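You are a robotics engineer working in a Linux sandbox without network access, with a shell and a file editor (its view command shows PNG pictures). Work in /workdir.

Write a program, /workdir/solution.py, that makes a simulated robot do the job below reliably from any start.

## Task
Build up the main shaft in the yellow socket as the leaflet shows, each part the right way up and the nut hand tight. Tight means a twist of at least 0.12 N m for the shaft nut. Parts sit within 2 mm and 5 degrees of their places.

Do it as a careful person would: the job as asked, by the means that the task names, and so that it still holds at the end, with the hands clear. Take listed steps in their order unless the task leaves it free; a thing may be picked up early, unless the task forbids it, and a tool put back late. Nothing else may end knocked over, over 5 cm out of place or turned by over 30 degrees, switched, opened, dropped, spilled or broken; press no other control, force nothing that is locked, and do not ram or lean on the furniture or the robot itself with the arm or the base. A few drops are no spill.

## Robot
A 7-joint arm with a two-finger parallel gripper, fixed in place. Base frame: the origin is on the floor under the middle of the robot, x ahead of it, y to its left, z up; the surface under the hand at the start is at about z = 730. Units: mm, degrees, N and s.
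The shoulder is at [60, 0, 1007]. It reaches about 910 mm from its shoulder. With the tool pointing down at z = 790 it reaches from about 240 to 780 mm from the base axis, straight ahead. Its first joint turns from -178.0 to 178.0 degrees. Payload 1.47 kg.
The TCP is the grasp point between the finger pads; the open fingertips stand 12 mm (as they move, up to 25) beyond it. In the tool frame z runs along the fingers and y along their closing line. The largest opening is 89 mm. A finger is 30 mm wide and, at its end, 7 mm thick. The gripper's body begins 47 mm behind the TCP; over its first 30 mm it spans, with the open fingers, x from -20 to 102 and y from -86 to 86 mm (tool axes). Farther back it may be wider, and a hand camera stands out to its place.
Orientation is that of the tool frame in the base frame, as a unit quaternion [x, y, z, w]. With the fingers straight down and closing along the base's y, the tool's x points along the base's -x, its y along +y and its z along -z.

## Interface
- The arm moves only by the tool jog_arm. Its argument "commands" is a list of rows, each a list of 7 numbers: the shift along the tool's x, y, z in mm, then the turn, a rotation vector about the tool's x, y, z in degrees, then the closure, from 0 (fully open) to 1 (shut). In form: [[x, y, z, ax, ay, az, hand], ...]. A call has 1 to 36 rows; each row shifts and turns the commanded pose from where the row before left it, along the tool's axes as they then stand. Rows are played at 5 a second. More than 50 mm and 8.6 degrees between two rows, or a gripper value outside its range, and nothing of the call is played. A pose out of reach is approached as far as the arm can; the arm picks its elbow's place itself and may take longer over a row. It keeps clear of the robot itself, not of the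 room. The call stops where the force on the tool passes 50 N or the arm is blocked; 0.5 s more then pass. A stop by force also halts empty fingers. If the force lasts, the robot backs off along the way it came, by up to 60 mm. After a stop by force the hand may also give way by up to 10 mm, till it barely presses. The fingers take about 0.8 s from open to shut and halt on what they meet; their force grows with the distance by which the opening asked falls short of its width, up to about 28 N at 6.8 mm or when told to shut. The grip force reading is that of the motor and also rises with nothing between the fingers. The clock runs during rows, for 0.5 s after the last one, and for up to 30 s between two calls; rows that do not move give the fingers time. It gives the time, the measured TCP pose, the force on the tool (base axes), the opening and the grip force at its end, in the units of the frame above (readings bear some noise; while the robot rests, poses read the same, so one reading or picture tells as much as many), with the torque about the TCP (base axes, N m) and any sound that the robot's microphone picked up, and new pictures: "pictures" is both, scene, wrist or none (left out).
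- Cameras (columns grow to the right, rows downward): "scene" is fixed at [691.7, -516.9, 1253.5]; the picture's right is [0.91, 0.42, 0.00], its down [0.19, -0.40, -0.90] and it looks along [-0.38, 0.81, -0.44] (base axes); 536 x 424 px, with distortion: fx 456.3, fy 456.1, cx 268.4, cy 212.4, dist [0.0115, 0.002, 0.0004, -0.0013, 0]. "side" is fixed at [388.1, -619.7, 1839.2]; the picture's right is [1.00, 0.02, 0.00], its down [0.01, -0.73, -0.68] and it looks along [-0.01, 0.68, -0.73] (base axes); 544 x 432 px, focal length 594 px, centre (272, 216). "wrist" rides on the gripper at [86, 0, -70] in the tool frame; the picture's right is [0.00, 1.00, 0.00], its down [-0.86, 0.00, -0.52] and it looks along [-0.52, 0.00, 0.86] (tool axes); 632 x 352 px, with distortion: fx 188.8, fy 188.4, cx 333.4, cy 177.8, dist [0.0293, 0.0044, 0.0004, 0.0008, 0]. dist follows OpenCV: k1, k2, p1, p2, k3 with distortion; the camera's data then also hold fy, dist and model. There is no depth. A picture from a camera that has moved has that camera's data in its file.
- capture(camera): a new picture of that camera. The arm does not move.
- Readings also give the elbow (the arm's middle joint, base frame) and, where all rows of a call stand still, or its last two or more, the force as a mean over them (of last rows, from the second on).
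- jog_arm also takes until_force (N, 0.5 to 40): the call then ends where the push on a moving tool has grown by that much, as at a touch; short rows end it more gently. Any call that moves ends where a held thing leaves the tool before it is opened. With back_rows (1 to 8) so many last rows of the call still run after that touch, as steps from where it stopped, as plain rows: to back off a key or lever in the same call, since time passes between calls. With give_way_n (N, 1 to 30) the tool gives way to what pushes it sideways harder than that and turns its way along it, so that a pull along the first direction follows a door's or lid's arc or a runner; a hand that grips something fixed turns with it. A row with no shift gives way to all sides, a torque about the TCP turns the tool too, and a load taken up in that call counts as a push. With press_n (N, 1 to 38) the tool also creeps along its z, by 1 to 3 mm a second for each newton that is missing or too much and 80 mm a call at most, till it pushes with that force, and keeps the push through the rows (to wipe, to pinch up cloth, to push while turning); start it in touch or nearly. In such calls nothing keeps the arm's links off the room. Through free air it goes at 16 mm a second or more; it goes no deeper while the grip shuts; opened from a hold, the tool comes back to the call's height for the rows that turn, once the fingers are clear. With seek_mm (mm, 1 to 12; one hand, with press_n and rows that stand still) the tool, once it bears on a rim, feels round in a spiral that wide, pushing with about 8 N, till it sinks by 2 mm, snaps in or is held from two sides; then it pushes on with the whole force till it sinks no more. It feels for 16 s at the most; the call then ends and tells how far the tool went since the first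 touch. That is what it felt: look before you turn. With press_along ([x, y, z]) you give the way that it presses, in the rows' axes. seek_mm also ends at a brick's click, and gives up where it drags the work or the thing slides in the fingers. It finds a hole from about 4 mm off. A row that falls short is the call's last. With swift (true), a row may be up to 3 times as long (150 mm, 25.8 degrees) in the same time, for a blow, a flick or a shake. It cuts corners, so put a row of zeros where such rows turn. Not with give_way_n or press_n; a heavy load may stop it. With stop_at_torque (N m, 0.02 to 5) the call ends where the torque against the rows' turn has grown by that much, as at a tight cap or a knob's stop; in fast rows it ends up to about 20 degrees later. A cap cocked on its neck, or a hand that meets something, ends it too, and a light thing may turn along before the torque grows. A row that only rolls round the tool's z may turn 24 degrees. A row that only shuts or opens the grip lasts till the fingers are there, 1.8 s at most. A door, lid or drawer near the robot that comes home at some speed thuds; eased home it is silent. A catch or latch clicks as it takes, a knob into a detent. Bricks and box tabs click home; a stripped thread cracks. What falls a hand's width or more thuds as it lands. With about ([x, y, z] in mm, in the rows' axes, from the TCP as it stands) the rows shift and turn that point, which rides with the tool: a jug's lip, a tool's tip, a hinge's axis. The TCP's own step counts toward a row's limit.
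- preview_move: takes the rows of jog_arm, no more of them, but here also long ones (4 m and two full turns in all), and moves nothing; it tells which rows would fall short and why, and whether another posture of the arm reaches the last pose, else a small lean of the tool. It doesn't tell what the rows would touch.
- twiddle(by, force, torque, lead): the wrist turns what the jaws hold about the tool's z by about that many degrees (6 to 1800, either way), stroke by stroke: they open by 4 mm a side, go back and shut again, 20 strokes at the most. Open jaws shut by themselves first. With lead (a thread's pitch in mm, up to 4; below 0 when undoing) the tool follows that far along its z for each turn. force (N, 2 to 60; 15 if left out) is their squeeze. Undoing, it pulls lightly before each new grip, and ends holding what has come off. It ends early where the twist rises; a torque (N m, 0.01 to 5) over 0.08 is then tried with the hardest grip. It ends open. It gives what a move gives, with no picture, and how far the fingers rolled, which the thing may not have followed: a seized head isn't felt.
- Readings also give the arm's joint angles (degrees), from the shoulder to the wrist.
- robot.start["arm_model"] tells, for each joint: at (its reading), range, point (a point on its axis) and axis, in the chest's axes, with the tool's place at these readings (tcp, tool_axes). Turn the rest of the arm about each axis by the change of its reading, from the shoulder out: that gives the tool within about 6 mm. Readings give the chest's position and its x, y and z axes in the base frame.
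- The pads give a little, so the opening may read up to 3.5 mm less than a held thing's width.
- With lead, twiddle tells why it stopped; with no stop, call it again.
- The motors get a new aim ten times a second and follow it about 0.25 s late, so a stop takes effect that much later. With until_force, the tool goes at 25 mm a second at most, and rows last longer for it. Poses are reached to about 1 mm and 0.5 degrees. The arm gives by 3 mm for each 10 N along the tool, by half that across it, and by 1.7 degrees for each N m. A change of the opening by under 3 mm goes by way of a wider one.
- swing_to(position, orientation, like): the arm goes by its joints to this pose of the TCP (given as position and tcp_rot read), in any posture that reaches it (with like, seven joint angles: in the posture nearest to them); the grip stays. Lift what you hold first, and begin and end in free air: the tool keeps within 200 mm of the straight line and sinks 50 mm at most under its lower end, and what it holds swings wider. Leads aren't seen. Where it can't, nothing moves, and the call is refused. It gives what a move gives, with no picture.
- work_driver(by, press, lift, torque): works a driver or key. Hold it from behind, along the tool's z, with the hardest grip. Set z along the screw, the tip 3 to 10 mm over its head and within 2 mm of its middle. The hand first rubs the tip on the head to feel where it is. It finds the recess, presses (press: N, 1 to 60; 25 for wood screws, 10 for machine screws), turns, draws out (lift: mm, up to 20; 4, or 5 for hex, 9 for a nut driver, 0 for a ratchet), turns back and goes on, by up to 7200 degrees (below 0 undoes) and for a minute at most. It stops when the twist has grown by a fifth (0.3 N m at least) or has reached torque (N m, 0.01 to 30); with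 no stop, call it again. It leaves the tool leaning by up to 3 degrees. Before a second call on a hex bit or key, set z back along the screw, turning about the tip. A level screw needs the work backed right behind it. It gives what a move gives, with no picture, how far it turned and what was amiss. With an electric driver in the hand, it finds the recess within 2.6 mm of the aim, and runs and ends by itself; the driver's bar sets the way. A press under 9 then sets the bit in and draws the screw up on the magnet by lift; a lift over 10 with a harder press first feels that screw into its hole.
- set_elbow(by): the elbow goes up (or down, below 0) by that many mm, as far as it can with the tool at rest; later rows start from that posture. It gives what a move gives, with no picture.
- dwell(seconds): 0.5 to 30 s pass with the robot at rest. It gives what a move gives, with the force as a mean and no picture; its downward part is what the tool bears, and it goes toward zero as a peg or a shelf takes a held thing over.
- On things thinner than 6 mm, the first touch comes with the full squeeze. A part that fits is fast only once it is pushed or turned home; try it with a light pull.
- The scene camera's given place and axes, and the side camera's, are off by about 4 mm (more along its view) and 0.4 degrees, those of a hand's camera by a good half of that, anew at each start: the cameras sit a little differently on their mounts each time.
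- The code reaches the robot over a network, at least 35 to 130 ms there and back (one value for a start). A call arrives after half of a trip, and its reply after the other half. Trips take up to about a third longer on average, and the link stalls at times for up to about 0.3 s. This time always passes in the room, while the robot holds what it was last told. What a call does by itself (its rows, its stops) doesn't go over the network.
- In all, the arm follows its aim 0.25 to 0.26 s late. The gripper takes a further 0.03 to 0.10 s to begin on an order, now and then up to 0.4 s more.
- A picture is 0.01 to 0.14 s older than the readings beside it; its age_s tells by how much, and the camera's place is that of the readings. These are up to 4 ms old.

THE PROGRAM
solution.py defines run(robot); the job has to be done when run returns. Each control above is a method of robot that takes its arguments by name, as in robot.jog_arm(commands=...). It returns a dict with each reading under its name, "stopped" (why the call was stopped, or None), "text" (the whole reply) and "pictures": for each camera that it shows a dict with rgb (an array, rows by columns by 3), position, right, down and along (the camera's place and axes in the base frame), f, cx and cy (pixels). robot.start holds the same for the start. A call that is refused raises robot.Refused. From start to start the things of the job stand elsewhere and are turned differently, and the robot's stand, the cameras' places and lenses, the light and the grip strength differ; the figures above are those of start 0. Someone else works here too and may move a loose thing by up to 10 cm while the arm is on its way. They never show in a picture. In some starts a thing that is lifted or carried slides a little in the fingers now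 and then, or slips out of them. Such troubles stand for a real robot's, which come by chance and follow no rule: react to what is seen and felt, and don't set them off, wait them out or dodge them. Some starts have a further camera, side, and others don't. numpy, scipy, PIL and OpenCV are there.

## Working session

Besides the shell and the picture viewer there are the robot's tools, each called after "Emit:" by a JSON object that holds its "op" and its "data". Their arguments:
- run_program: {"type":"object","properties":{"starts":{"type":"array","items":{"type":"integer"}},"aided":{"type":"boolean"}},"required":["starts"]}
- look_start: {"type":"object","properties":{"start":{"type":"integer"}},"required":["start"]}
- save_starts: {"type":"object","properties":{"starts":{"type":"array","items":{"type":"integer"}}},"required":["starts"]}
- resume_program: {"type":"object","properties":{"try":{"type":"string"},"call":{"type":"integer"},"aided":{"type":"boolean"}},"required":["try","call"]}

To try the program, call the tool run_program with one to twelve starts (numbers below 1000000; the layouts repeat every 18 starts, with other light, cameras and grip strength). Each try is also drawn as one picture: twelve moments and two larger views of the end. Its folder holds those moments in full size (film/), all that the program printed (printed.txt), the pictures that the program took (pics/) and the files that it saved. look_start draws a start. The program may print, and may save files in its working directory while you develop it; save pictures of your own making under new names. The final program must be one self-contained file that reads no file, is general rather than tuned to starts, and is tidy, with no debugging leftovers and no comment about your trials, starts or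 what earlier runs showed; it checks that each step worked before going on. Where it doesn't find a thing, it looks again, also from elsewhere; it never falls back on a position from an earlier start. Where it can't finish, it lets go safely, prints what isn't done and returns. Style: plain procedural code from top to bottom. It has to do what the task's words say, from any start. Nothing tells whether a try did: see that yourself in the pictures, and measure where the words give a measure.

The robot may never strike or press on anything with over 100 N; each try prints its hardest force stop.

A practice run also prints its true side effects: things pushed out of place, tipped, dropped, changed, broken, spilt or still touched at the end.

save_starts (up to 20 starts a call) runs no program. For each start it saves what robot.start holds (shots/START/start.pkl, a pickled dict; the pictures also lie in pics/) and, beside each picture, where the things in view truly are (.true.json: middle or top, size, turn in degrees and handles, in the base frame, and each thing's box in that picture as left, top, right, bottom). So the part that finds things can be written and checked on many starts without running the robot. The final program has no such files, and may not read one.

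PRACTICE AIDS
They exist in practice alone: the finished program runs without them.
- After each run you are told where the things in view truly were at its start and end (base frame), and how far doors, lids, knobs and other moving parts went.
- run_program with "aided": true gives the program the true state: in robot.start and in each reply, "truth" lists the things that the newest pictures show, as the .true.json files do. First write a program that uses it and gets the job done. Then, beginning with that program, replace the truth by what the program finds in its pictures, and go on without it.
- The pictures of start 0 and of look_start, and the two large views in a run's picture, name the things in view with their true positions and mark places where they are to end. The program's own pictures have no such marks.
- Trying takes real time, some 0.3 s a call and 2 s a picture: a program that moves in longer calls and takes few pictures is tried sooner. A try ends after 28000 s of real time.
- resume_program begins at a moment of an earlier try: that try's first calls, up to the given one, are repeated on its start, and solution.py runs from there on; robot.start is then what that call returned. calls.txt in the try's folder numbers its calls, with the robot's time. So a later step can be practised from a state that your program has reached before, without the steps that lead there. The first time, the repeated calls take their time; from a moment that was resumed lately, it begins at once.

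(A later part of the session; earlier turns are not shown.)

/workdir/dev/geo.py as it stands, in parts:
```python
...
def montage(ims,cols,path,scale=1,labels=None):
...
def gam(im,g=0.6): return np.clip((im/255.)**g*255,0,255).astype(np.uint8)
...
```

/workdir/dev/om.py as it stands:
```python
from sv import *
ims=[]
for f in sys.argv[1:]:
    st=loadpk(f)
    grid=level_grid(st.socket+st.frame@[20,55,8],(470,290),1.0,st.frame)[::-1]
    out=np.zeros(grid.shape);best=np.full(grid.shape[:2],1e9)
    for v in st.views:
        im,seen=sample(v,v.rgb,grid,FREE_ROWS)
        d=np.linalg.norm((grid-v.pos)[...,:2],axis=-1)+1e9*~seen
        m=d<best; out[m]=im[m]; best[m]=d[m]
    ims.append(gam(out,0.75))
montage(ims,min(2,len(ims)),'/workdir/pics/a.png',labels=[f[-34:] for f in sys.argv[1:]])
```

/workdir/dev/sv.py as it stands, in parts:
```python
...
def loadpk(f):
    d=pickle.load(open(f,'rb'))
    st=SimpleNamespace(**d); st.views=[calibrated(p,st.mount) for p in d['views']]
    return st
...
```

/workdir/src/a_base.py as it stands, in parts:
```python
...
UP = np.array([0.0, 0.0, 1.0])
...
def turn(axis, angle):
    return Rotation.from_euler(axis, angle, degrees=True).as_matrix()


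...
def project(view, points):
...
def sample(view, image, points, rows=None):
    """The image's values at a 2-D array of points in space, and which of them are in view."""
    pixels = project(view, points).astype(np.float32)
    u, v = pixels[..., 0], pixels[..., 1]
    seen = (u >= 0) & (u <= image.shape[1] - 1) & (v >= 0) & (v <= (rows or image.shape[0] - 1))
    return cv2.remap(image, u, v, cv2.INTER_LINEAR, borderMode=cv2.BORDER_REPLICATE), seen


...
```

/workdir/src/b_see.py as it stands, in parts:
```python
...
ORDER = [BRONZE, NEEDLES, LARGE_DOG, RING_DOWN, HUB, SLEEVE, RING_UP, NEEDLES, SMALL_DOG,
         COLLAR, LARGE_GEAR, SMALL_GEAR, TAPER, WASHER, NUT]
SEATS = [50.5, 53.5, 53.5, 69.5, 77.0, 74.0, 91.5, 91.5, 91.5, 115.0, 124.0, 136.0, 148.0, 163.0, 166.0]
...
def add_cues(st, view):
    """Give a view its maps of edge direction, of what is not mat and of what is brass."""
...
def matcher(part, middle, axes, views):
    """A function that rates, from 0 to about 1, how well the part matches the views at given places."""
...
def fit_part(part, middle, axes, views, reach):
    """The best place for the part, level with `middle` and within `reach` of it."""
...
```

```bash
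cd /workdir/dev && cat > t15.py <<'E'
from sv import *
ims=[]
for f in sys.argv[1:]:
    st=loadpk(f); v=st.views[0]
    d=st.socket-v.pos; print(v.pos-st.socket); d[2]=0; d/=np.linalg.norm(d); e=np.array([d[1],-d[0],0])
    s=6
    U,Z=np.meshgrid(np.arange(-35,35,1/s),np.arange(195,60,-1/s))
    im,_=sample(v,v.rgb,st.socket+U[...,None]*e+Z[...,None]*UP)
    im=gam(im,0.7)
    for z in range(70,195,10):
        r=int((195-z)*s); im[r,::8]=(255,0,0); cv2.putText(im,str(z),(0,r),0,0.4,(255,255,0),1)
    ims.append(im)
montage(ims,len(ims),'/workdir/pics/a.png')
E
python3 t15.py ../runs/017_start{1,7,9}/*_side.pkl; grep -h twiddle ../runs/017_start{1,7,9,11,13}/printed.txt | cut -c1-60,150-500
```

```text
[ -0.42411265 107.43768954 186.01226688]
[-81.80322603  75.46489502 187.28240965]
[-79.64316527  75.84546468 189.23455281]
  twiddle [-0.67, -0.78, 199.36] clock: 422.0 / wrist_force:-6.7, 15.9, 130.6, 2.4, 55.3, 118.6] / fingers rolled: 1000.0 / strokes: 7
  twiddle [-0.67, -1.18, 197.96] clock: 481.3 / wrist_force: -7.0, 18.5, 131.2, 1.7, 54.5, 159.3] / fingers rolled: 940.0 / strokes: 6
  twiddle [-0.47, -1.58, 197.46] clock: 514.5 / wrist_force:6.9, 7.4, 131.7, 0.9, 53.8, -35.1] / fingers rolled: 224.0 / strokes: 4 / stopped: the twist at the wrist rose to the torque asked for
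  twiddle [0.76, -1.31, 198.46] clock: 438.9 / wrist_force: .6, 19.9, 120.5, -0.4, 57.9, 141.8] / fingers rolled: 1000.0 / strokes: 7
  twiddle [1.26, -1.01, 195.76] clock: 499.2 / wrist_force: 2.6, 21.1, 121.0, -0.6, 56.8, 152.0] / fingers rolled: 910.0 / strokes: 6
  twiddle [1.36, -0.21, 194.96] clock: 532.6 / wrist_force: , 25.3, 120.1, -1.0, 57.8, -13.5] / fingers rolled: 234.0 / strokes: 4 / stopped: the twist at the wrist rose to the torque asked for
  twiddle [0.23, 0.63, 199.46] clock: 418.7 / wrist_force: [0.9, -10.6, 96.4, 4.1, 63.1, 146.9] / fingers rolled: 1000.0 / strokes: 7
  twiddle [0.03, 0.53, 196.06] clock: 487.7 / wrist_force: [20.7, 5.7, 96.9, -2.4, 62.5, 71.7] / fingers rolled: 1000.0 / strokes: 7
  twiddle [0.33, 0.63, 195.76] clock: 511.8 / wrist_force: [21.1, 15.9, 97.3, -6.8, 62.1, 2.3] / fingers rolled: 145.0 / strokes: 4 / stopped: the twist at the wrist rose to the torque asked for
  twiddle [-0.15, -0.37, 200.26] clock: 444.1 / wrist_force:, 12.2, 7.3, 108.2, -2.0, 59.0, 94.6] / fingers rolled: 1000.0 / strokes: 7
  twiddle [-0.25, -0.17, 196.06] clock: 504.0 / wrist_force:8, 12.6, 2.0, 108.3, -1.5, 58.8, 155.0] / fingers rolled: 960.0 / strokes: 6
  twiddle [0.25, -0.27, 195.96] clock: 536.3 / wrist_force:  13.3, 16.6, 107.9, -4.9, 59.3, 0.7] / fingers rolled: 183.0 / strokes: 4 / stopped: the twist at the wrist rose to the torque asked for
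  twiddle [0.77, -0.76, 199.66] clock: 499.9 / wrist_force: 1, 19.5, 120.9, -0.7, 57.3, 141.8] / fingers rolled: 1000.0 / strokes: 7
  twiddle [0.57, -0.66, 195.46] clock: 559.4 / wrist_force: .4, 21.1, 121.4, 0.1, 56.6, 151.3] / fingers rolled: 910.0 / strokes: 6
  twiddle [0.97, -0.66, 195.36] clock: 592.9 / wrist_force: .7, 24.9, 121.1, -0.4, 56.8, -15.1] / fingers rolled: 234.0 / strokes: 4 / stopped: the twist at the wrist rose to the torque asked for
```

View /workdir/pics/a.png

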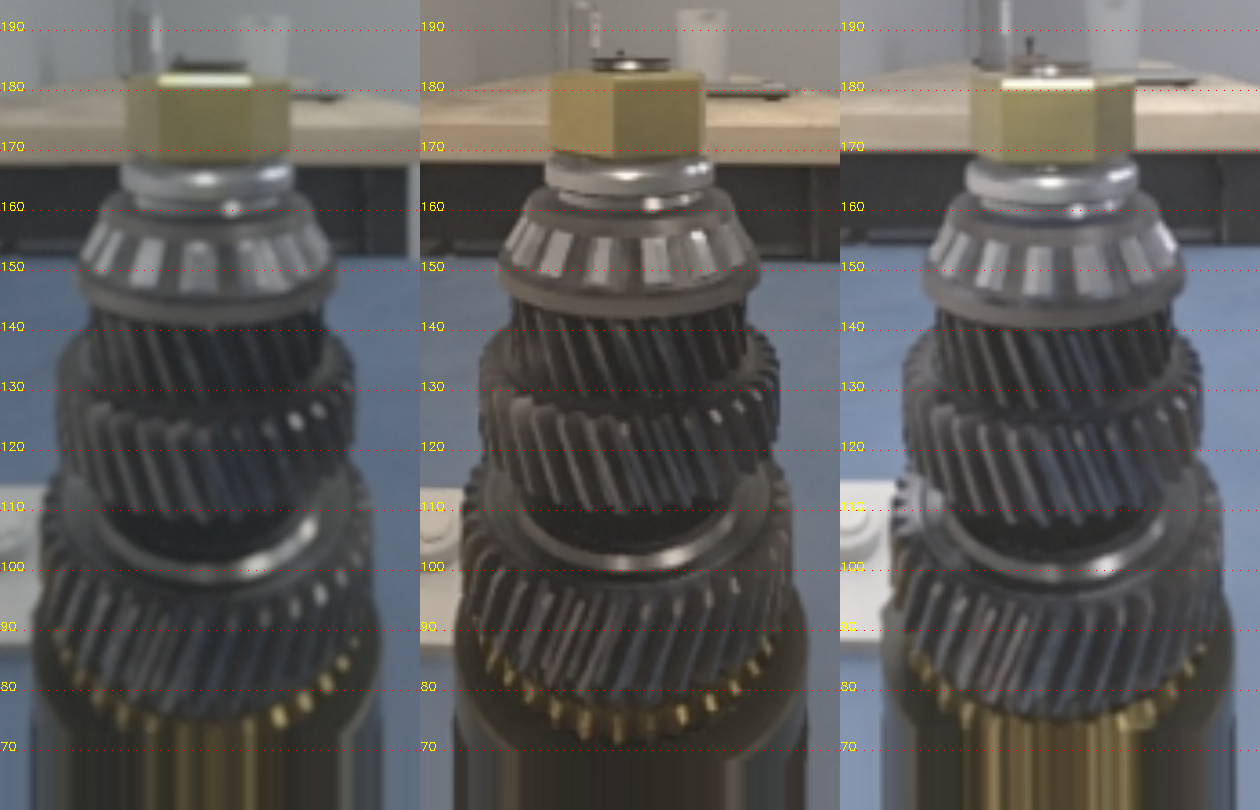

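```bash
cd /workdir/runs && grep -A22 "PART 6" 017_start8/printed.txt | cut -c1-420; echo ----; grep -n "survey\|descent\|approach\|carry" 017_start13/printed.txt | cut -c1-400; echo ---; grep -h "lower ring" 017_start*/printed.txt | cut -c1-110
```

```text
PART 6 hub clock 134.8
  plan {'merit': 2.72, 'room': 16.52, 'heading': 260.0, 'lean': -35, 'offset': 0, 'gap': 53.6}
  look hub [0.0, -0.15] 1.2 at [260.34, 808.55, 737.39]
  grip hub 0.0 err [-0.76, 0.96, -0.32] mid [-9.34, -0.93, 20.32] F [-1.1, -0.5, 0.3] q [72.3, 73.9, 6.7, 49.1, -5.1, 22.5, -3.6]
survey sleeve [-261.  -44.] 1.07; small dog gear [142. -86.] 1.05; large gear [297.  10.] 1.11; hub [-263.  210.] 0.96; taper bearing [258.  71.] 0.83; small gear [ 262. -108.] 0.98; nut [ 93. -14.] 1.18; needle bearing [-143.  -79.] 0.97; collar [-70. -23.] 0.82; ring, teeth up [-296.   76.] 1.06; steel washer [126.  74.] 0.41
  plan {'merit': -62.11, 'room': -13.66, 'heading': 230.0, 'lean': -35, 'offset': 6, 'gap': 48.6}
  look hub [0.0, -0.35] 0.97 at [355.68, 799.19, 737.39]
  descent [-19.41, -24.18, 44.32] clock: 179.1 / wrist_force: [-2.9, -2.1, 0.3] / moment: [-0.07, 0.05, -0.13] / finger_gap: 48.8 / joint angles: [86.1, 67.6, -25.0, 56.7, 10.8, 27.3, 24.3] / stops so far: 1, the hardest at 50 N / stopped in row 2: the force on the tool changed by as much as was asked; the commanded pose now lies on the row's line, as far along as the tool got
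survey sleeve [-261.  -45.] 1.07; small dog gear [141. -85.] 1.04; large gear [297.  10.] 1.14; hub [-264.  210.] 0.57; taper bearing [258.  70.] 0.80; small gear [ 262. -108.] 0.98; needle bearing [-143.  -79.] 0.96; nut [ 93. -15.] 1.18; collar [-70. -23.] 0.82; ring, teeth up [-296.   76.] 1.06; steel washer [126.  74.] 0.42
not done: hub
----
2:survey sleeve [-254. -124.] 1.16; large dog gear [-103. -127.] 0.94; small dog gear [133. -27.] 1.10; large gear [ 287. -119.] 1.09; hub [-144.   -0.] 1.21; taper bearing [57. 82.] 1.10; small gear [-32.  76.] 1.25; collar [ 170. -114.] 1.08; needle bearing [-299.   20.] 1.05; needle bearing [-236.  -35.] 1.16; nut [188.  51.] 1.11; ring, teeth up [-295.   76.] 1.23; bronze washer [-126.   75.] 
22:  carry [208.9, 343.4, 959.5] 0.2 clock: 105.7 / wrist_force: [0.4, -0.1, 0.2] / moment: [-0.05, -0.09, -0.03] / finger_gap: 0.2 / joint angles: [92.0, -20.3, -23.4, 137.1, -9.2, 60.9, -105.6] / stopped in row 7: the held thing left the tool; the commanded pose is now the measured one
23:survey sleeve [-254. -124.] 1.18; large dog gear [-104. -126.] 0.93; small dog gear [133. -27.] 1.11; large gear [ 287. -119.] 1.08; hub [-144.   -0.] 1.23; taper bearing [57. 82.] 1.05; small gear [-31.  76.] 1.23; collar [ 170. -114.] 1.10; needle bearing [-236.  -35.] 1.17; nut [187.  52.] 1.10; ring, teeth up [-296.   76.] 1.22; ring, teeth down [-211.   76.] 1.10; steel washer [126.  74.] 
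42:  carry [273.5, 445.3, 959.4] 0.0 clock: 189.9 / wrist_force: [2.1, -1.0, 0.3] / moment: [0.04, 0.14, 0.03] / finger_gap: 0.0 / joint angles: [66.9, 4.7, -2.4, 112.8, -0.2, 62.0, 14.9] / stopped in row 7: the held thing left the tool; the commanded pose is now the measured one
43:survey sleeve [-254. -124.] 1.17; small dog gear [133. -27.] 1.12; large gear [ 286. -120.] 1.09; hub [-144.    1.] 1.22; taper bearing [56. 82.] 1.09; small gear [-31.  76.] 1.22; collar [ 170. -114.] 1.09; needle bearing [-236.  -35.] 1.16; nut [187.  51.] 1.16; ring, teeth up [-296.   76.] 1.23; steel washer [127.  74.] 0.73
---
  lower ring, teeth down bottom 121.21 goal 121.54 e0 [-0.78, -0.03] e [0.32, -1.03] F [-0.8, 0.3, -0.3] 48.3 
  lower ring, teeth up bottom 122.2 goal 122.14 e0 [0.29, -0.72] e [0.09, 0.68] F [-0.2, 0.3, 0.0] 48.2 None
  lower ring, teeth down bottom 122.6 goal 121.74 e0 [-0.52, 0.56] e [-0.32, 1.06] F [-0.2, -0.1, -0.6] 48.4 N
  lower ring, teeth up bottom 121.9 goal 122.84 e0 [0.59, 0.2] e [0.09, 0.4] F [0.6, 0.7, -0.5] 48.6 None
  lower ring, teeth down bottom 120.6 goal 121.74 e0 [-0.51, -0.25] e [-0.5, 1.03] F [-0.5, -0.8, 0.0] 48.4 No
  lower ring, teeth up bottom 119.3 goal 120.44 e0 [0.09, -1.47] e [0.38, -0.17] F [0.6, 0.2, -0.6] 48.4 None
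  lower ring, teeth down bottom 120.4 goal 121.24 e0 [-0.34, 0.3] e [-0.74, 0.3] F [-0.1, -0.3, -0.6] 48.2 Non
  lower ring, teeth up bottom 121.2 goal 121.94 e0 [0.7, 0.38] e [-0.4, 0.18] F [-0.3, -0.1, -0.5] 48.6 None
  lower ring, teeth down bottom 119.7 goal 121.54 e0 [0.41, -0.52] e [-0.29, 0.08] F [-0.2, -0.9, -0.2] 48.3 N
  lower ring, teeth up bottom 121.2 goal 121.44 e0 [0.3, -0.09] e [-0.5, -0.59] F [0.9, 0.6, 0.0] 48.2 None
  lower ring, teeth down bottom 120.3 goal 121.34 e0 [-0.03, -0.41] e [0.07, 0.09] F [-0.4, 0.2, -1.0] 48.4 No
  lower ring, teeth up bottom 117.2 goal 118.39 e0 [0.17, 0.31] e [0.57, 0.51] F [0.3, 0.5, 0.0] 48.4 None
  lower ring, teeth down bottom 120.8 goal 121.14 e0 [-0.44, -0.53] e [0.4, 0.36] F [0.2, -0.4, -0.3] 48.7 Non
  lower ring, teeth up bottom 120.8 goal 121.04 e0 [0.92, -1.08] e [0.44, 0.34] F [0.8, 0.5, -0.4] 48.5 None
  lower ring, teeth down bottom 119.7 goal 120.74 e0 [0.48, 0.2] e [0.58, -0.3] F [0.2, 0.1, -0.4] 48.2 None
  lower ring, teeth up bottom 120.9 goal 121.04 e0 [-1.62, 0.59] e [0.28, -0.11] F [0.3, -0.1, -0.9] 48.5 None
  lower ring, teeth down bottom 118.1 goal 117.95 e0 [-0.28, 0.51] e [-0.28, 0.61] F [-0.1, 0.7, -0.6] 48.1 No
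  lower ring, teeth down bottom 121.0 goal 121.14 e0 [0.63, 0.77] e [0.73, -0.13] F [0.2, -0.2, -1.0] 48.4 Non
  lower ring, teeth up bottom 120.9 goal 121.24 e0 [-0.48, 0.58] e [-0.18, 0.08] F [0.2, 0.4, -0.7] 47.9 None
```

```bash
cd /workdir/dev && python3 om.py ../runs/017_start4/000_survey.pkl ../runs/017_start8/000_survey.pkl $(ls ../runs/017_start8/*_survey.pkl | sed -n 2p) ../runs/017_start13/000_survey.pkl
```

```text
(no output)
```

View /workdir/pics/a.png

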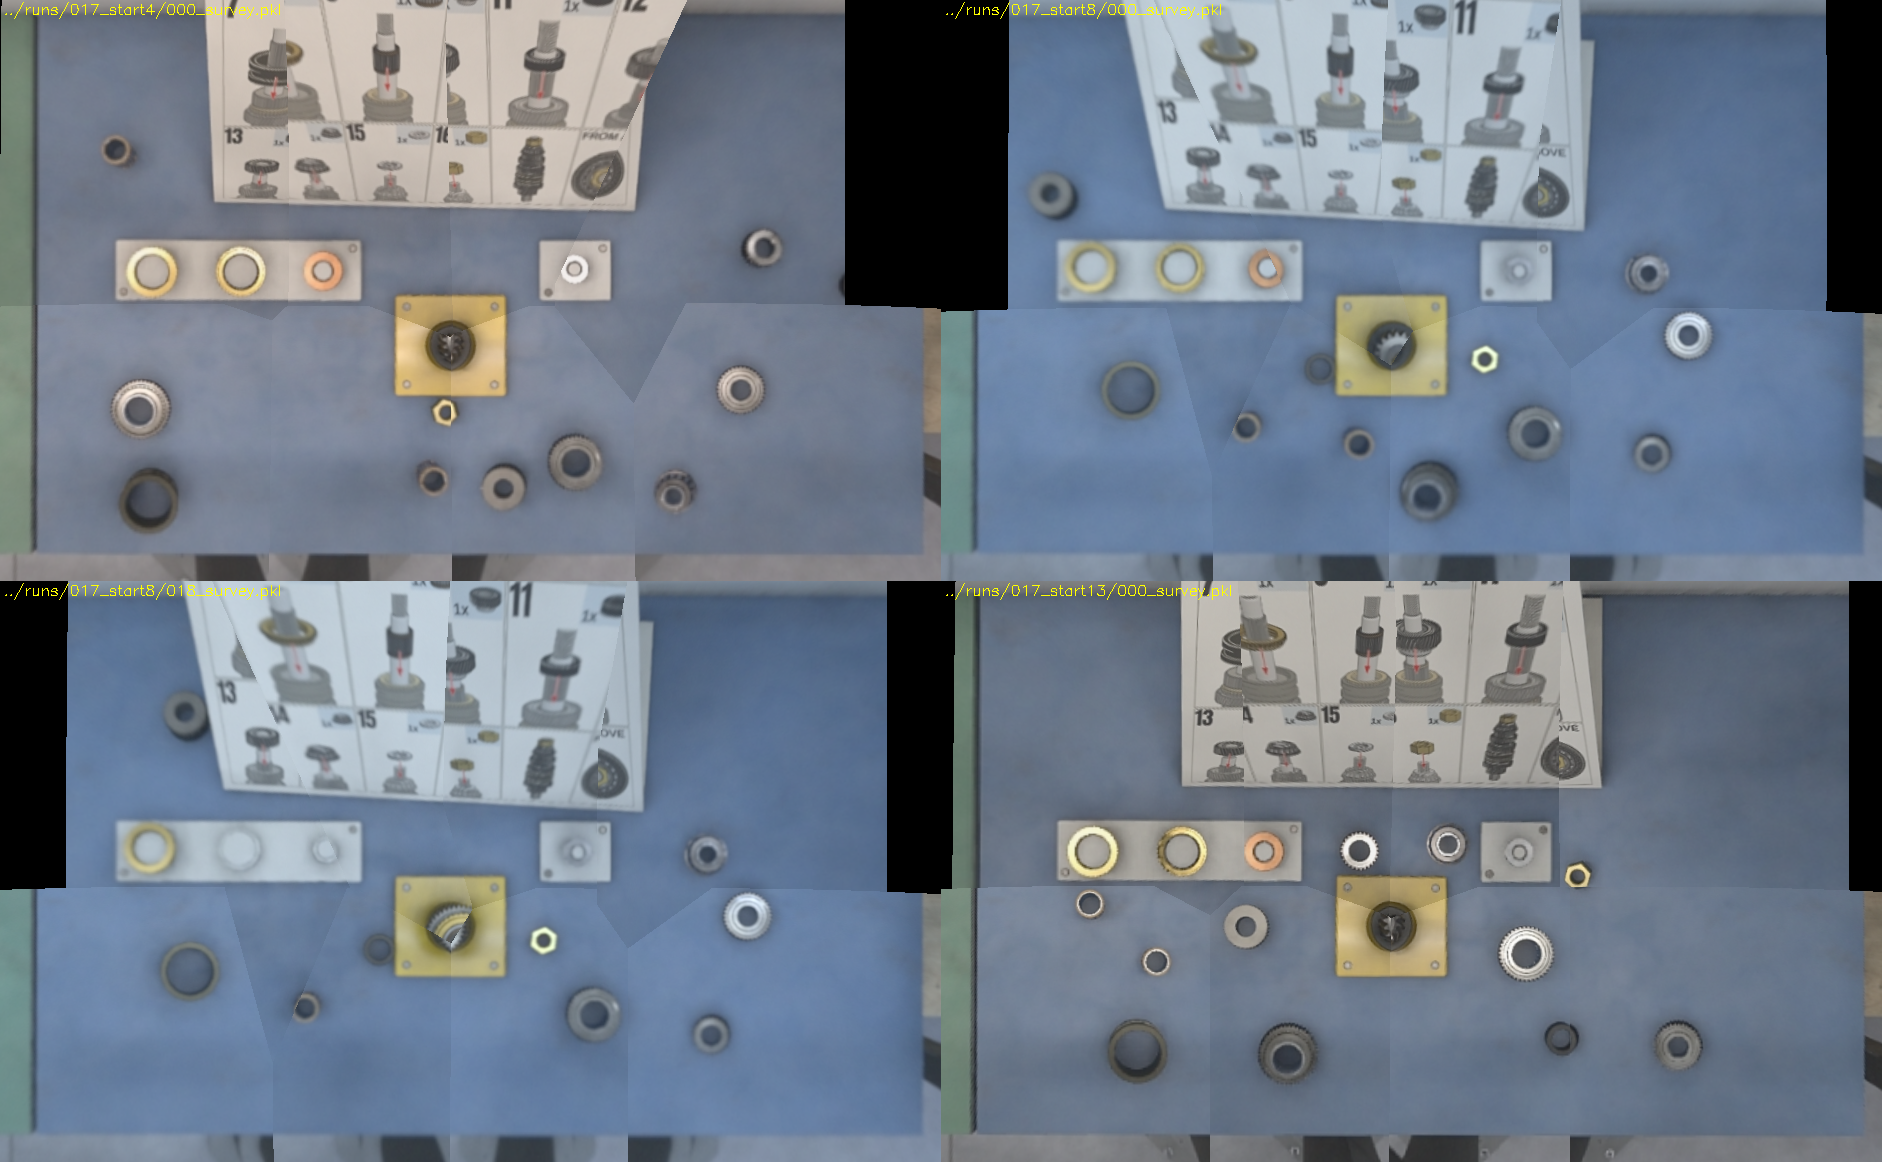

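```bash
cd /workdir/dev && cat > t16.py <<'E'
import re,glob,collections,numpy as np
G=collections.defaultdict(list)
for f in sorted(glob.glob('../runs/01[67]_*/printed.txt')):
    part=None;a=None
    for l in open(f):
        m=re.match(r'  grip (.*?) ([\d.]+) err',l)
        if m: part=m[1];G[part].append(float(m[2]))
        if l.startswith('  inhand0'): a=list(map(float,l.split()[1:]))
        if l.startswith('  inhand1'):
            b=list(map(float,l.split()[1:]))
            if abs(a[0]-b[0])>1.3 or abs(b[3]-G[part][-1])>0.3: print(f[8:20],part,a,b,G[part][-1])
for k,v in G.items(): print(k,sorted(v))
E
python3 t16.py
cat > t17.py <<'E'
from sv import *
from b_see import *
import collections,time
P={p.name:p for p in ORDER}
R=collections.defaultdict(list)
t=time.time()
for f in sorted(glob.glob('../runs/017_*/*_look.pkl')):
    st=loadpk(f); p=P[st.part]
    if not p.sided: continue
    v=[add_cues(st,st.views[0])]
    a=fit_part(p,st.middle,np.eye(3),v,3.0).score; b=fit_part(p,st.middle,turn('x',180),v,4.5).score
    R[p.name].append(f'{a:.2f}/{b:.2f}')
for k,v in R.items(): print(k,*v)
print(time.time()-t)
E
python3 t17.py
```

```text
large dog gear 0.82/0.64 0.87/0.72 0.87/0.66 0.76/0.71 0.95/0.74 0.86/0.74 0.89/0.73 0.87/0.77 0.81/0.65 0.82/0.72 0.84/0.71 0.84/0.80 0.87/0.78 0.85/0.97
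ring, teeth down 1.05/1.07 1.12/1.08 1.09/1.05 1.08/1.07 1.09/1.07 1.10/1.08 1.06/1.02 1.09/1.06 1.08/1.08 1.04/1.10 1.12/1.15
ring, teeth up 1.14/0.93 1.16/0.96 1.14/0.95 1.12/0.93 1.13/0.94 1.15/0.99 1.13/0.93 1.14/0.92 1.16/0.97
small dog gear 0.97/0.79 0.87/0.72 0.82/0.71 0.90/0.74 0.90/0.69 1.11/0.84 0.91/0.72 0.87/0.71 0.98/0.73
taper bearing 0.97/0.75 0.99/0.80 0.97/0.81 1.06/0.95 0.99/0.79 0.90/0.76 0.95/0.76
5.159600019454956Traceback (most recent call last):
  File "/workdir/dev/t16.py", line 8, in <module>
    if l.startswith('  inhand0'): a=list(map(float,l.split()[1:]))
                                    ~~~~^^^^^^^^^^^^^^^^^^^^^^^^^^
ValueError: could not convert string to float: '[-9.1'
```

```bash
cd /workdir/dev && cat > t18.py <<'E'
from sv import *
ims=[];lab=[]
for f in sys.argv[1:]:
    st=loadpk(f); v=st.views[0]
    u,w=project(v,st.socket+90*UP).astype(int)
    im=gam(v.rgb,0.7)[max(w-55,0):w+55,u-60:u+60]
    ims.append(im);lab.append(f[12:-9]+' '+st.part[:4])
montage(ims,5,'/workdir/pics/a.png',scale=3,labels=lab)
E
python3 t18.py ../runs/017_start10/0{12,16,20,24,28}_seat.pkl ../runs/017_start4/0{12,16,20,24,28}_seat.pkl
```

```text
Traceback (most recent call last):
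  File "/workdir/dev/t18.py", line 4, in <module>
    st=loadpk(f); v=st.views[0]
  File "/workdir/dev/sv.py", line 23, in loadpk
    d=pickle.load(open(f,'rb'))
                  ~~~~^^^^^^^^
FileNotFoundError: [Errno 2] No such file or directory: '../runs/017_start10/012_seat.pkl'
```

View /workdir/pics/a.png

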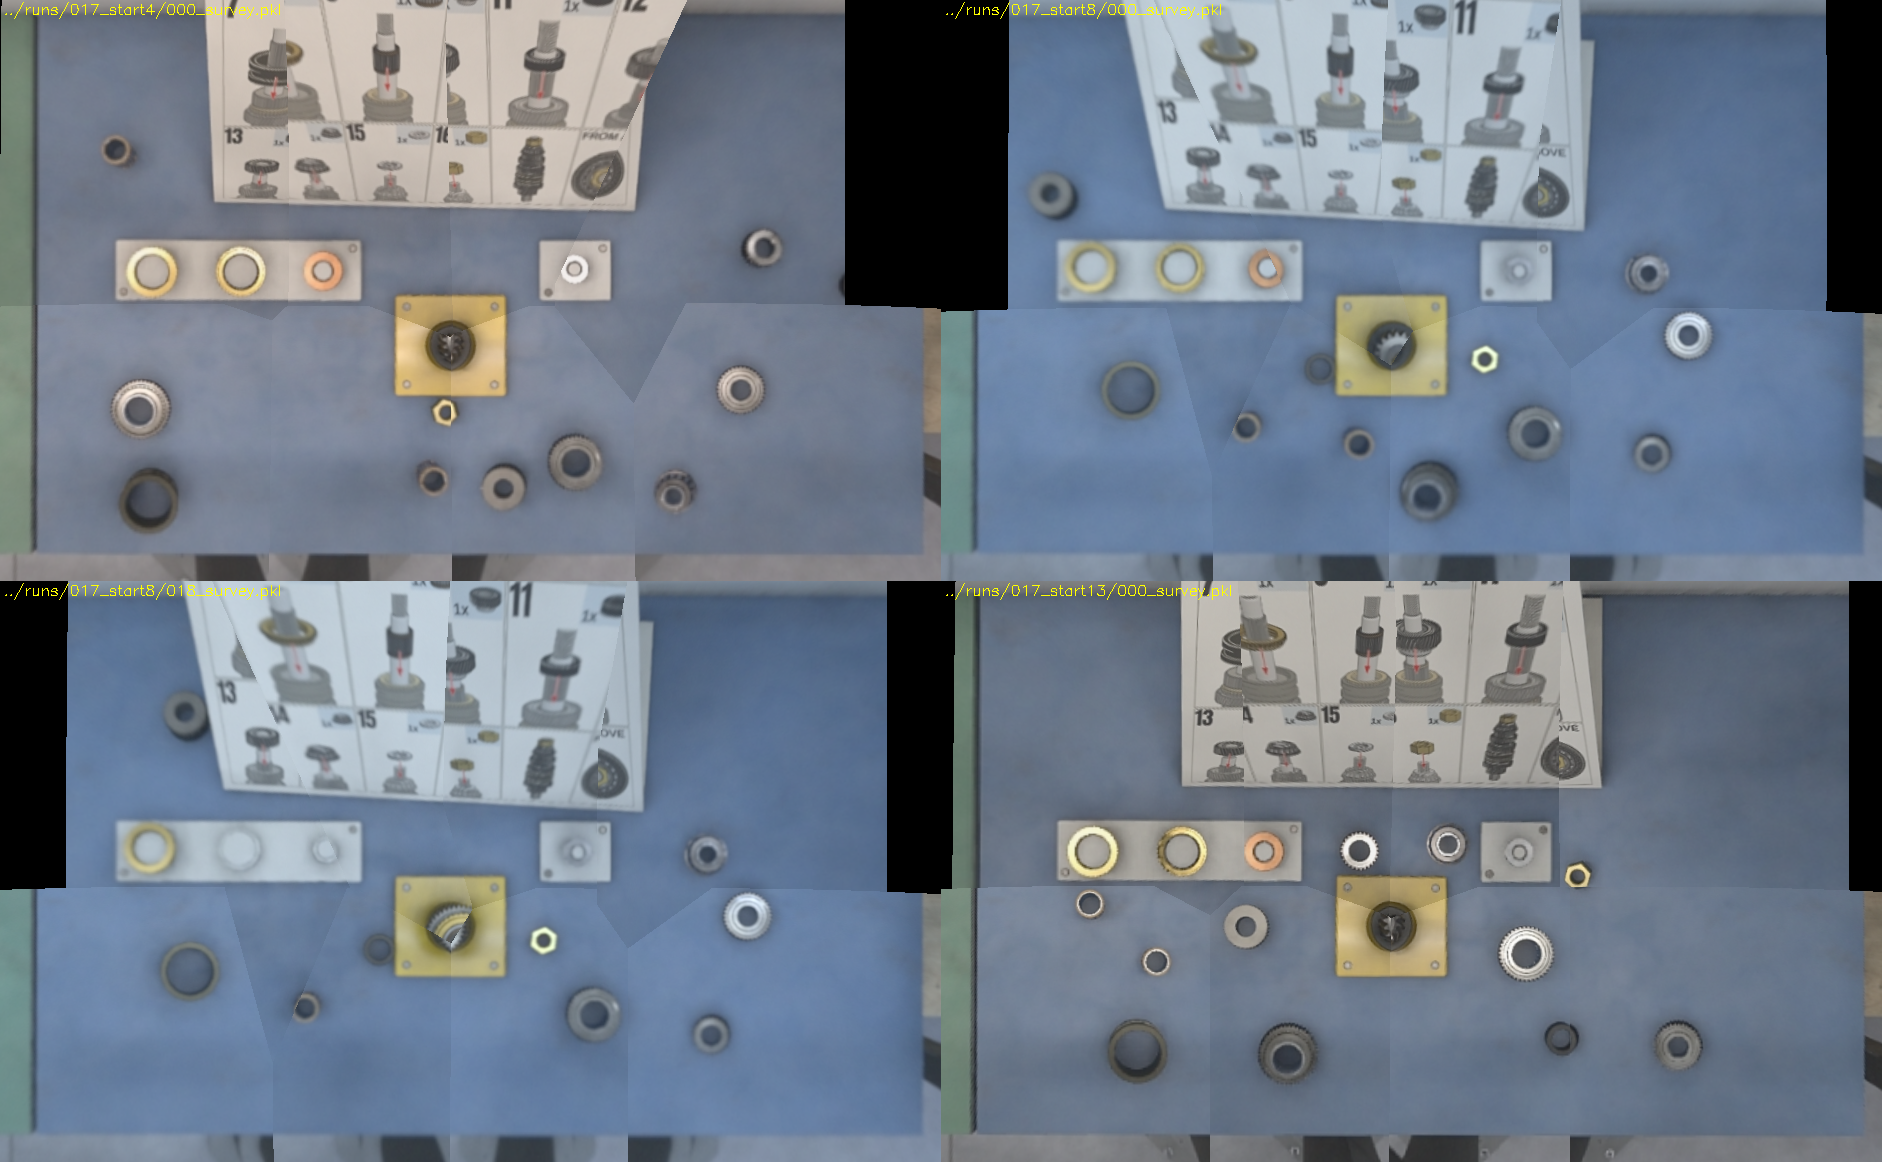

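```bash
cd /workdir/dev && sed -i 's/01\[67\]/017/' t16.py && python3 t16.py; python3 t18.py $(ls ../runs/017_start10/*_seat.pkl | sed -n 3,7p) $(ls ../runs/017_start4/*_seat.pkl | sed -n 3,7p) && echo ok
```

```text
017_start1/p large dog gear [3.2, -8.0, 0.6] [1.8, 12.0, 0.47, 56.8] 56.8
017_start1/p ring, teeth up [-1.2, -2.0, 0.89] [2.2, 0.0, 0.87, 48.2] 48.2
017_start10/ needle bearing [0.2, 2.0, 0.76] [1.6, 2.0, 0.67, 26.9] 26.9
017_start10/ small gear [-0.0, 6.0, 0.55] [2.6, -26.0, 0.39, 35.6] 35.6
017_start10/ steel washer [-1.8, -20.0, 0.55] [-0.4, -2.0, 0.6, 27.5] 27.5
017_start11/ small dog gear [3.4, -14.0, 0.49] [-0.2, 4.0, 0.56, 50.4] 50.4
017_start13/ small dog gear [1.6, -4.0, 0.58] [-0.8, 4.0, 0.57, 50.0] 50.0
017_start13/ large gear [-0.6, 6.0, 0.71] [-2.0, 2.0, 0.48, 45.5] 45.5
017_start14/ sleeve [-0.4, -2.0, 0.67] [4.0, 0.0, 0.62, 56.4] 56.4
017_start14/ needle bearing [-2.0, -10.0, 0.61] [-4.4, -22.0, 0.56, 26.5] 26.5
017_start17/ small gear [-0.8, -30.0, 0.57] [3.6, -28.0, 0.48, 35.4] 35.4
017_start2/p needle bearing [0.2, 2.0, 0.76] [1.6, 0.0, 0.62, 26.6] 26.6
017_start7/p small dog gear [0.6, 4.0, 0.45] [-0.8, 8.0, 0.48, 50.5] 50.5
017_start9/p sleeve [-0.6, 0.0, 0.94] [3.2, 0.0, 0.77, 56.3] 56.3
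017_start9/p large gear [0.2, 6.0, 0.7] [3.2, 18.0, 0.47, 45.7] 45.7
bronze washer [37.2, 37.3, 37.5, 37.5, 37.6, 37.6, 37.6, 37.6, 37.7, 37.8, 37.9, 38.1]
needle bearing [0.0, 0.1, 26.5, 26.5, 26.5, 26.6, 26.6, 26.6, 26.6, 26.7, 26.8, 26.8, 26.8, 26.9, 26.9, 26.9, 26.9, 26.9, 26.9, 27.0, 27.3]
large dog gear [56.2, 56.2, 56.4, 56.4, 56.4, 56.5, 56.7, 56.7, 56.8, 56.8, 56.8, 56.9, 56.9, 57.1]
ring, teeth down [48.2, 48.2, 48.3, 48.3, 48.4, 48.4, 48.4, 48.4, 48.4, 48.7, 48.9]
hub [0.0, 43.5, 43.7, 43.7, 43.9, 43.9, 44.0, 44.0, 44.0, 44.1, 44.2, 44.2]
sleeve [56.3, 56.3, 56.4, 56.4, 56.6, 56.8, 56.8, 56.9, 57.0]
ring, teeth up [47.9, 48.2, 48.2, 48.4, 48.4, 48.5, 48.5, 48.6, 48.6]
small dog gear [50.0, 50.0, 50.2, 50.4, 50.4, 50.4, 50.5, 50.5]
collar [0.0, 31.4, 31.6, 31.9, 31.9, 32.0, 32.1, 32.2, 32.3]
large gear [45.1, 45.5, 45.5, 45.5, 45.6, 45.6, 45.7, 45.8]
small gear [35.4, 35.6, 35.6, 35.6, 35.6, 35.6, 35.7, 41.6, 41.7]
taper bearing [41.2, 41.3, 41.4, 41.4, 41.4, 41.6, 41.9]
steel washer [27.5, 27.5, 27.6, 27.8, 27.9, 28.1, 28.2]
nut [23.9, 23.9, 23.9, 24.0, 24.1, 24.2]
ok
```

View /workdir/pics/a.png

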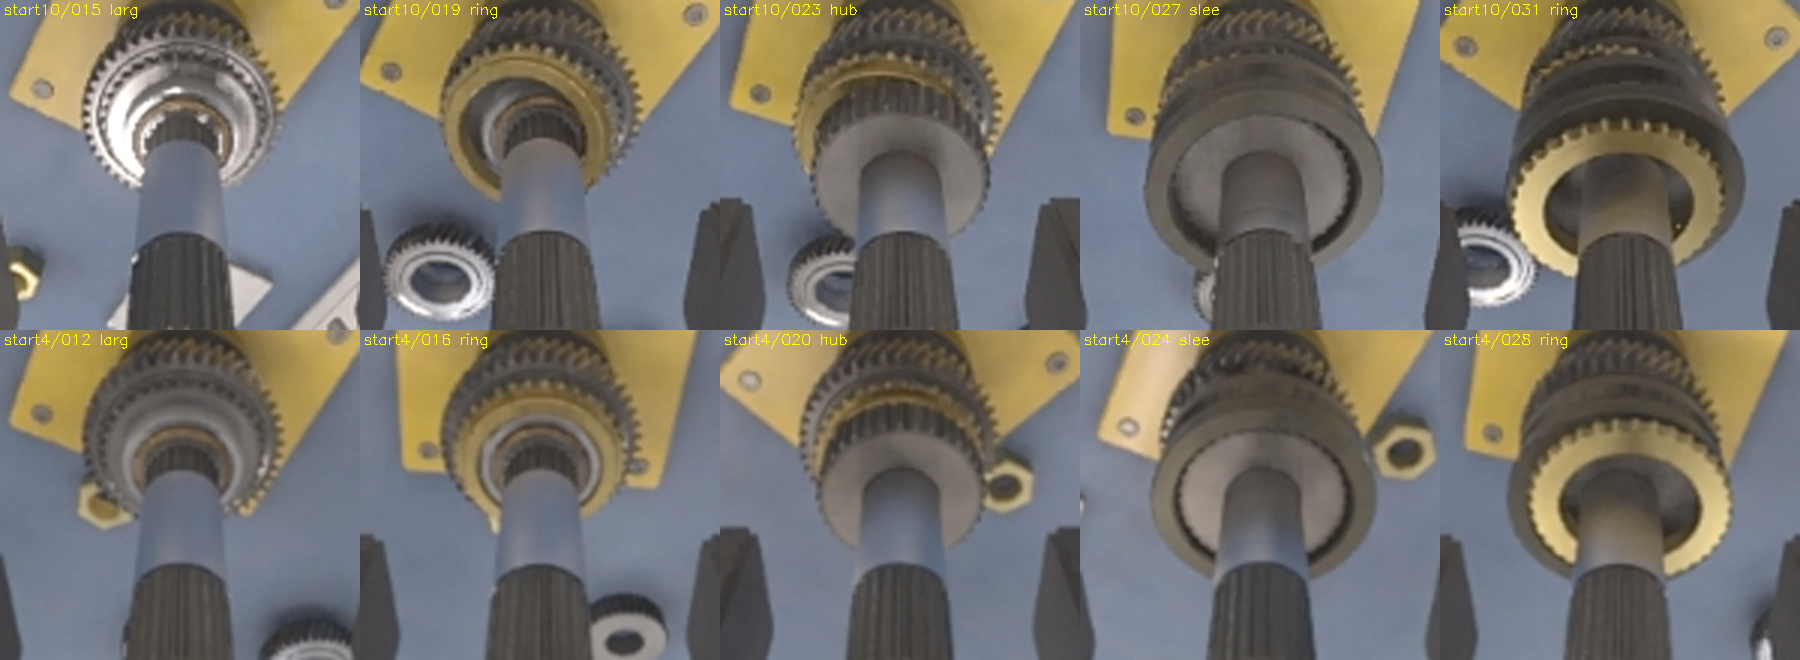

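```bash
cd /workdir/runs && grep -n -B3 -A3 "grip \(needle bearing\|collar\) 0" 017_*/printed.txt | cut -c1-230 | head -40
```

```text
017_start10/printed.txt-72-PART 11 collar clock 269.4
017_start10/printed.txt-73-  plan {'merit': 13.99, 'room': 100.0, 'heading': 140.0, 'lean': 0, 'offset': 0, 'gap': 42.4}
017_start10/printed.txt-74-  look collar [-0.85, 1.35] 1.2 at [391.67, -278.36, 734.84]
017_start10/printed.txt:75:  grip collar 0.0 err [0.45, -1.38, 0.23] mid [-0.56, 1.49, 21.25] F [-0.4, 0.1, 0.1] q [-23.8, 17.0, -15.1, 136.6, 9.7, 27.2, -7.1]
017_start10/printed.txt-76-survey large gear [ 261. -126.] 1.08; small gear [326.  23.] 1.09; taper bearing [ 140. -143.] 0.87; collar [ 388. -131.] 1.06; nut [146. -12.] 1.18; steel washer [125.  73.] 0.59
017_start10/printed.txt-77-  plan {'merit': 12.67, 'room': 61.2, 'heading': 160.0, 'lean': 0, 'offset': 0, 'gap': 42.4}
017_start10/printed.txt-78-  look collar [0.15, 1.5] 1.18 at [327.45, -336.21, 734.84]
--
017_start11/printed.txt-10-PART 3 needle bearing clock 76.2
017_start11/printed.txt-11-  plan {'merit': 13.02, 'room': 71.41, 'heading': 200.0, 'lean': 0, 'offset': 0, 'gap': 37.6}
017_start11/printed.txt-12-  look needle bearing [-0.15, 0.2] 1.07 at [374.25, 366.06, 742.24]
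017_start11/printed.txt:13:  grip needle bearing 0.0 err [-0.14, 0.22, -0.13] mid [0.13, -0.22, 14.46] F [0.9, -0.4, -0.2] q [69.4, 24.4, -19.6, 125.6, 15.1, 32.1, 18.7]
017_start11/printed.txt-14-survey sleeve [-342.  -97.] 1.16; large dog gear [  33. -188.] 0.80; small dog gear [184. -38.] 0.98; large gear [ 244. -133.] 1.09; hub [-53.  75.] 1.31; taper bearing [258.  15.] 0.90; small gear [ 85.
017_start11/printed.txt-15-  plan {'merit': 11.57, 'room': 19.79, 'heading': 230.0, 'lean': 0, 'offset': 0, 'gap': 37.6}
017_start11/printed.txt-16-  look needle bearing [0.15, 0.0] 1.03 at [439.09, 375.07, 742.24]
--
017_start2/printed.txt-10-PART 3 needle bearing clock 75.6
017_start2/printed.txt-11-  plan {'merit': 9.11, 'room': 12.04, 'heading': 240.0, 'lean': -9, 'offset': 0, 'gap': 37.6}
017_start2/printed.txt-12-  look needle bearing [0.15, 0.0] 1.09 at [369.3, 684.87, 741.94]
017_start2/printed.txt:13:  grip needle bearing 0.1 err [-0.49, -0.82, -0.27] mid [-1.01, 0.76, 16.51] F [0.2, 0.2, 0.2] q [71.3, 69.8, -12.5, 45.0, 12.3, 57.1, 1.9]
017_start2/printed.txt-14-survey sleeve [-344. -120.] 1.13; large dog gear [-327.    0.] 0.96; small dog gear [141. -79.] 1.09; large gear [ 331. -166.] 1.12; hub [-129.  -45.] 1.19; taper bearing [66. 86.] 1.01; small gear [191. 
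017_start2/printed.txt-15-  plan {'merit': 13.12, 'room': 76.22, 'heading': 260.0, 'lean': 0, 'offset': 0, 'gap': 37.6}
017_start2/printed.txt-16-  look needle bearing [0.15, 0.5] 1.08 at [329.02, 324.6, 741.94]
```

```bash
cd /workdir/dev && cat > t19.py <<'E'
from sv import *
from b_see import *
import collections,time
R=collections.defaultdict(list)
def scan(st,k,v):
    p=ORDER[k]; seat=st.socket+(SEATS[k]+p.height/2)*UP
    hs=np.arange(-3,190-SEATS[k],0.5); sc=[]
    for h in np.array_split(hs,max(1,len(hs)//16)):
        r=matcher(p,seat+h.mean()*UP,np.eye(3),v); 
        sc+=list(np.max([r(seat+np.outer(h,UP)+[dx,dy,0]) for dx,dy in((0,0),)],0))
    sc=np.array(sc); near=abs(hs)<=3
    return hs[near][sc[near].argmax()],sc[near].max(),hs[~near][sc[~near].argmax()],sc[~near].max()
for f in sorted(glob.glob('../runs/017_*/*_seat.pkl')):
    st=loadpk(f); k=st.done; v=[add_cues(st,st.views[0])]
    a=scan(st,k,v); b=scan(st,k+1,v)
    R[k].append(f'{a[0]:+.1f}:{a[1]*100:.0f}/{a[3]*100:.0f}'); R[k+100+1].append(f'{max(b[1],b[3])*100:.0f}')
for k in range(14): print(ORDER[k].name[:9],*R[k],'| absent',*R[k+100])
E
python3 t19.py
```

```text
Traceback (most recent call last):
  File "/workdir/dev/t19.py", line 15, in <module>
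    a=scan(st,k,v); b=scan(st,k+1,v)
                      ~~~~^^^^^^^^^^
  File "/workdir/dev/t19.py", line 6, in scan
    p=ORDER[k]; seat=st.socket+(SEATS[k]+p.height/2)*UP
      ~~~~~^^^
IndexError: list index out of range
```

```bash
cd /workdir/dev && sed -i 's/b=scan(st,k+1,v)/b=scan(st,min(k+1,14),v)/' t19.py && python3 t19.py
```

```text
bronze wa -2.0:49/40 -1.0:50/36 -2.5:50/42 -1.5:48/41 -3.0:54/34 -3.0:56/36 -1.0:50/39 -2.5:55/33 -0.5:51/40 +0.5:48/45 -2.5:49/38 +2.0:48/46 | absent
needle be +3.0:29/30 +2.5:35/34 +1.0:33/31 +0.0:42/37 +2.0:36/34 +1.5:35/33 +3.0:31/31 +2.5:42/40 +3.0:38/42 +2.5:37/36 +3.0:43/43 | absent 20 28 19 22 25 20 23 18 18 23 23 27
large dog +2.5:47/46 +0.0:43/38 +1.5:43/44 +1.0:41/37 +3.0:40/43 +3.0:46/45 +2.5:39/38 +1.5:36/36 +2.5:39/38 -2.0:40/39 +3.0:25/31 | absent 24 22 15 17 15 17 23 24 15 14 17
ring, tee +1.5:69/65 +0.0:37/42 +0.5:53/50 +1.5:62/59 +2.5:58/57 -1.0:58/47 +1.0:59/52 +3.0:64/63 +0.0:51/52 +2.0:62/61 | absent 39 35 36 35 35 30 36 31 30 26 23
hub +1.5:50/45 +3.0:33/41 +3.0:39/43 +1.5:53/34 +0.0:51/40 +0.0:53/30 +1.5:59/44 +3.0:40/46 +1.5:48/42 | absent 41 34 37 33 33 24 30 35 33 34
sleeve -3.0:38/47 +2.5:43/62 +3.0:58/58 +2.0:64/53 +2.0:60/51 +1.0:54/41 +1.5:59/47 +2.0:41/53 +1.5:62/55 | absent 17 22 17 24 17 28 19 16 21
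ring, tee +3.0:36/41 +1.0:37/54 +3.0:55/58 -0.5:58/37 -1.0:61/46 +0.5:56/50 -3.0:49/26 +3.0:41/50 +0.0:59/50 | absent 17 24 19 27 32 23 30 18 34
needle be +1.5:23/23 +3.0:24/35 +3.0:38/42 -0.5:40/27 -3.0:28/23 -2.0:41/31 -0.5:28/28 +0.0:40/30 | absent 20 20 18 19 15 17 14 22 17
small dog +3.0:20/39 +2.0:30/31 +1.0:30/20 +2.0:29/25 +2.0:30/22 +1.0:34/30 +2.5:29/30 +3.0:31/33 | absent 19 26 25 12 21 23 26 27
collar +1.5:16/37 +3.0:33/38 +1.5:37/25 +1.0:37/29 +0.0:39/28 +0.5:34/26 +2.0:39/39 +0.0:39/29 | absent 24 23 29 29 27 30 30 31
large gea -2.5:41/28 +1.5:26/47 -3.0:35/27 -2.5:32/30 -3.0:31/18 +0.5:51/25 -1.5:40/30 -3.0:38/38 | absent 22 21 14 19 12 10 12 13
small gea +3.0:33/33 +3.0:17/23 -2.5:26/26 +3.0:17/19 -1.0:39/26 +3.0:27/34 +3.0:32/32 | absent 19 24 26 16 24 11 23 17
taper bea +0.0:48/39 +3.0:18/65 +2.5:60/51 +2.0:59/54 +1.5:58/44 +3.0:66/67 +0.5:60/52 | absent 18 36 12 23 31 17 14
steel was +3.0:60/60 +3.0:25/57 +2.0:49/43 +0.5:48/46 -0.5:49/30 +2.5:48/49 +0.0:57/53 | absent 17 29 24 34 25 31 28
```

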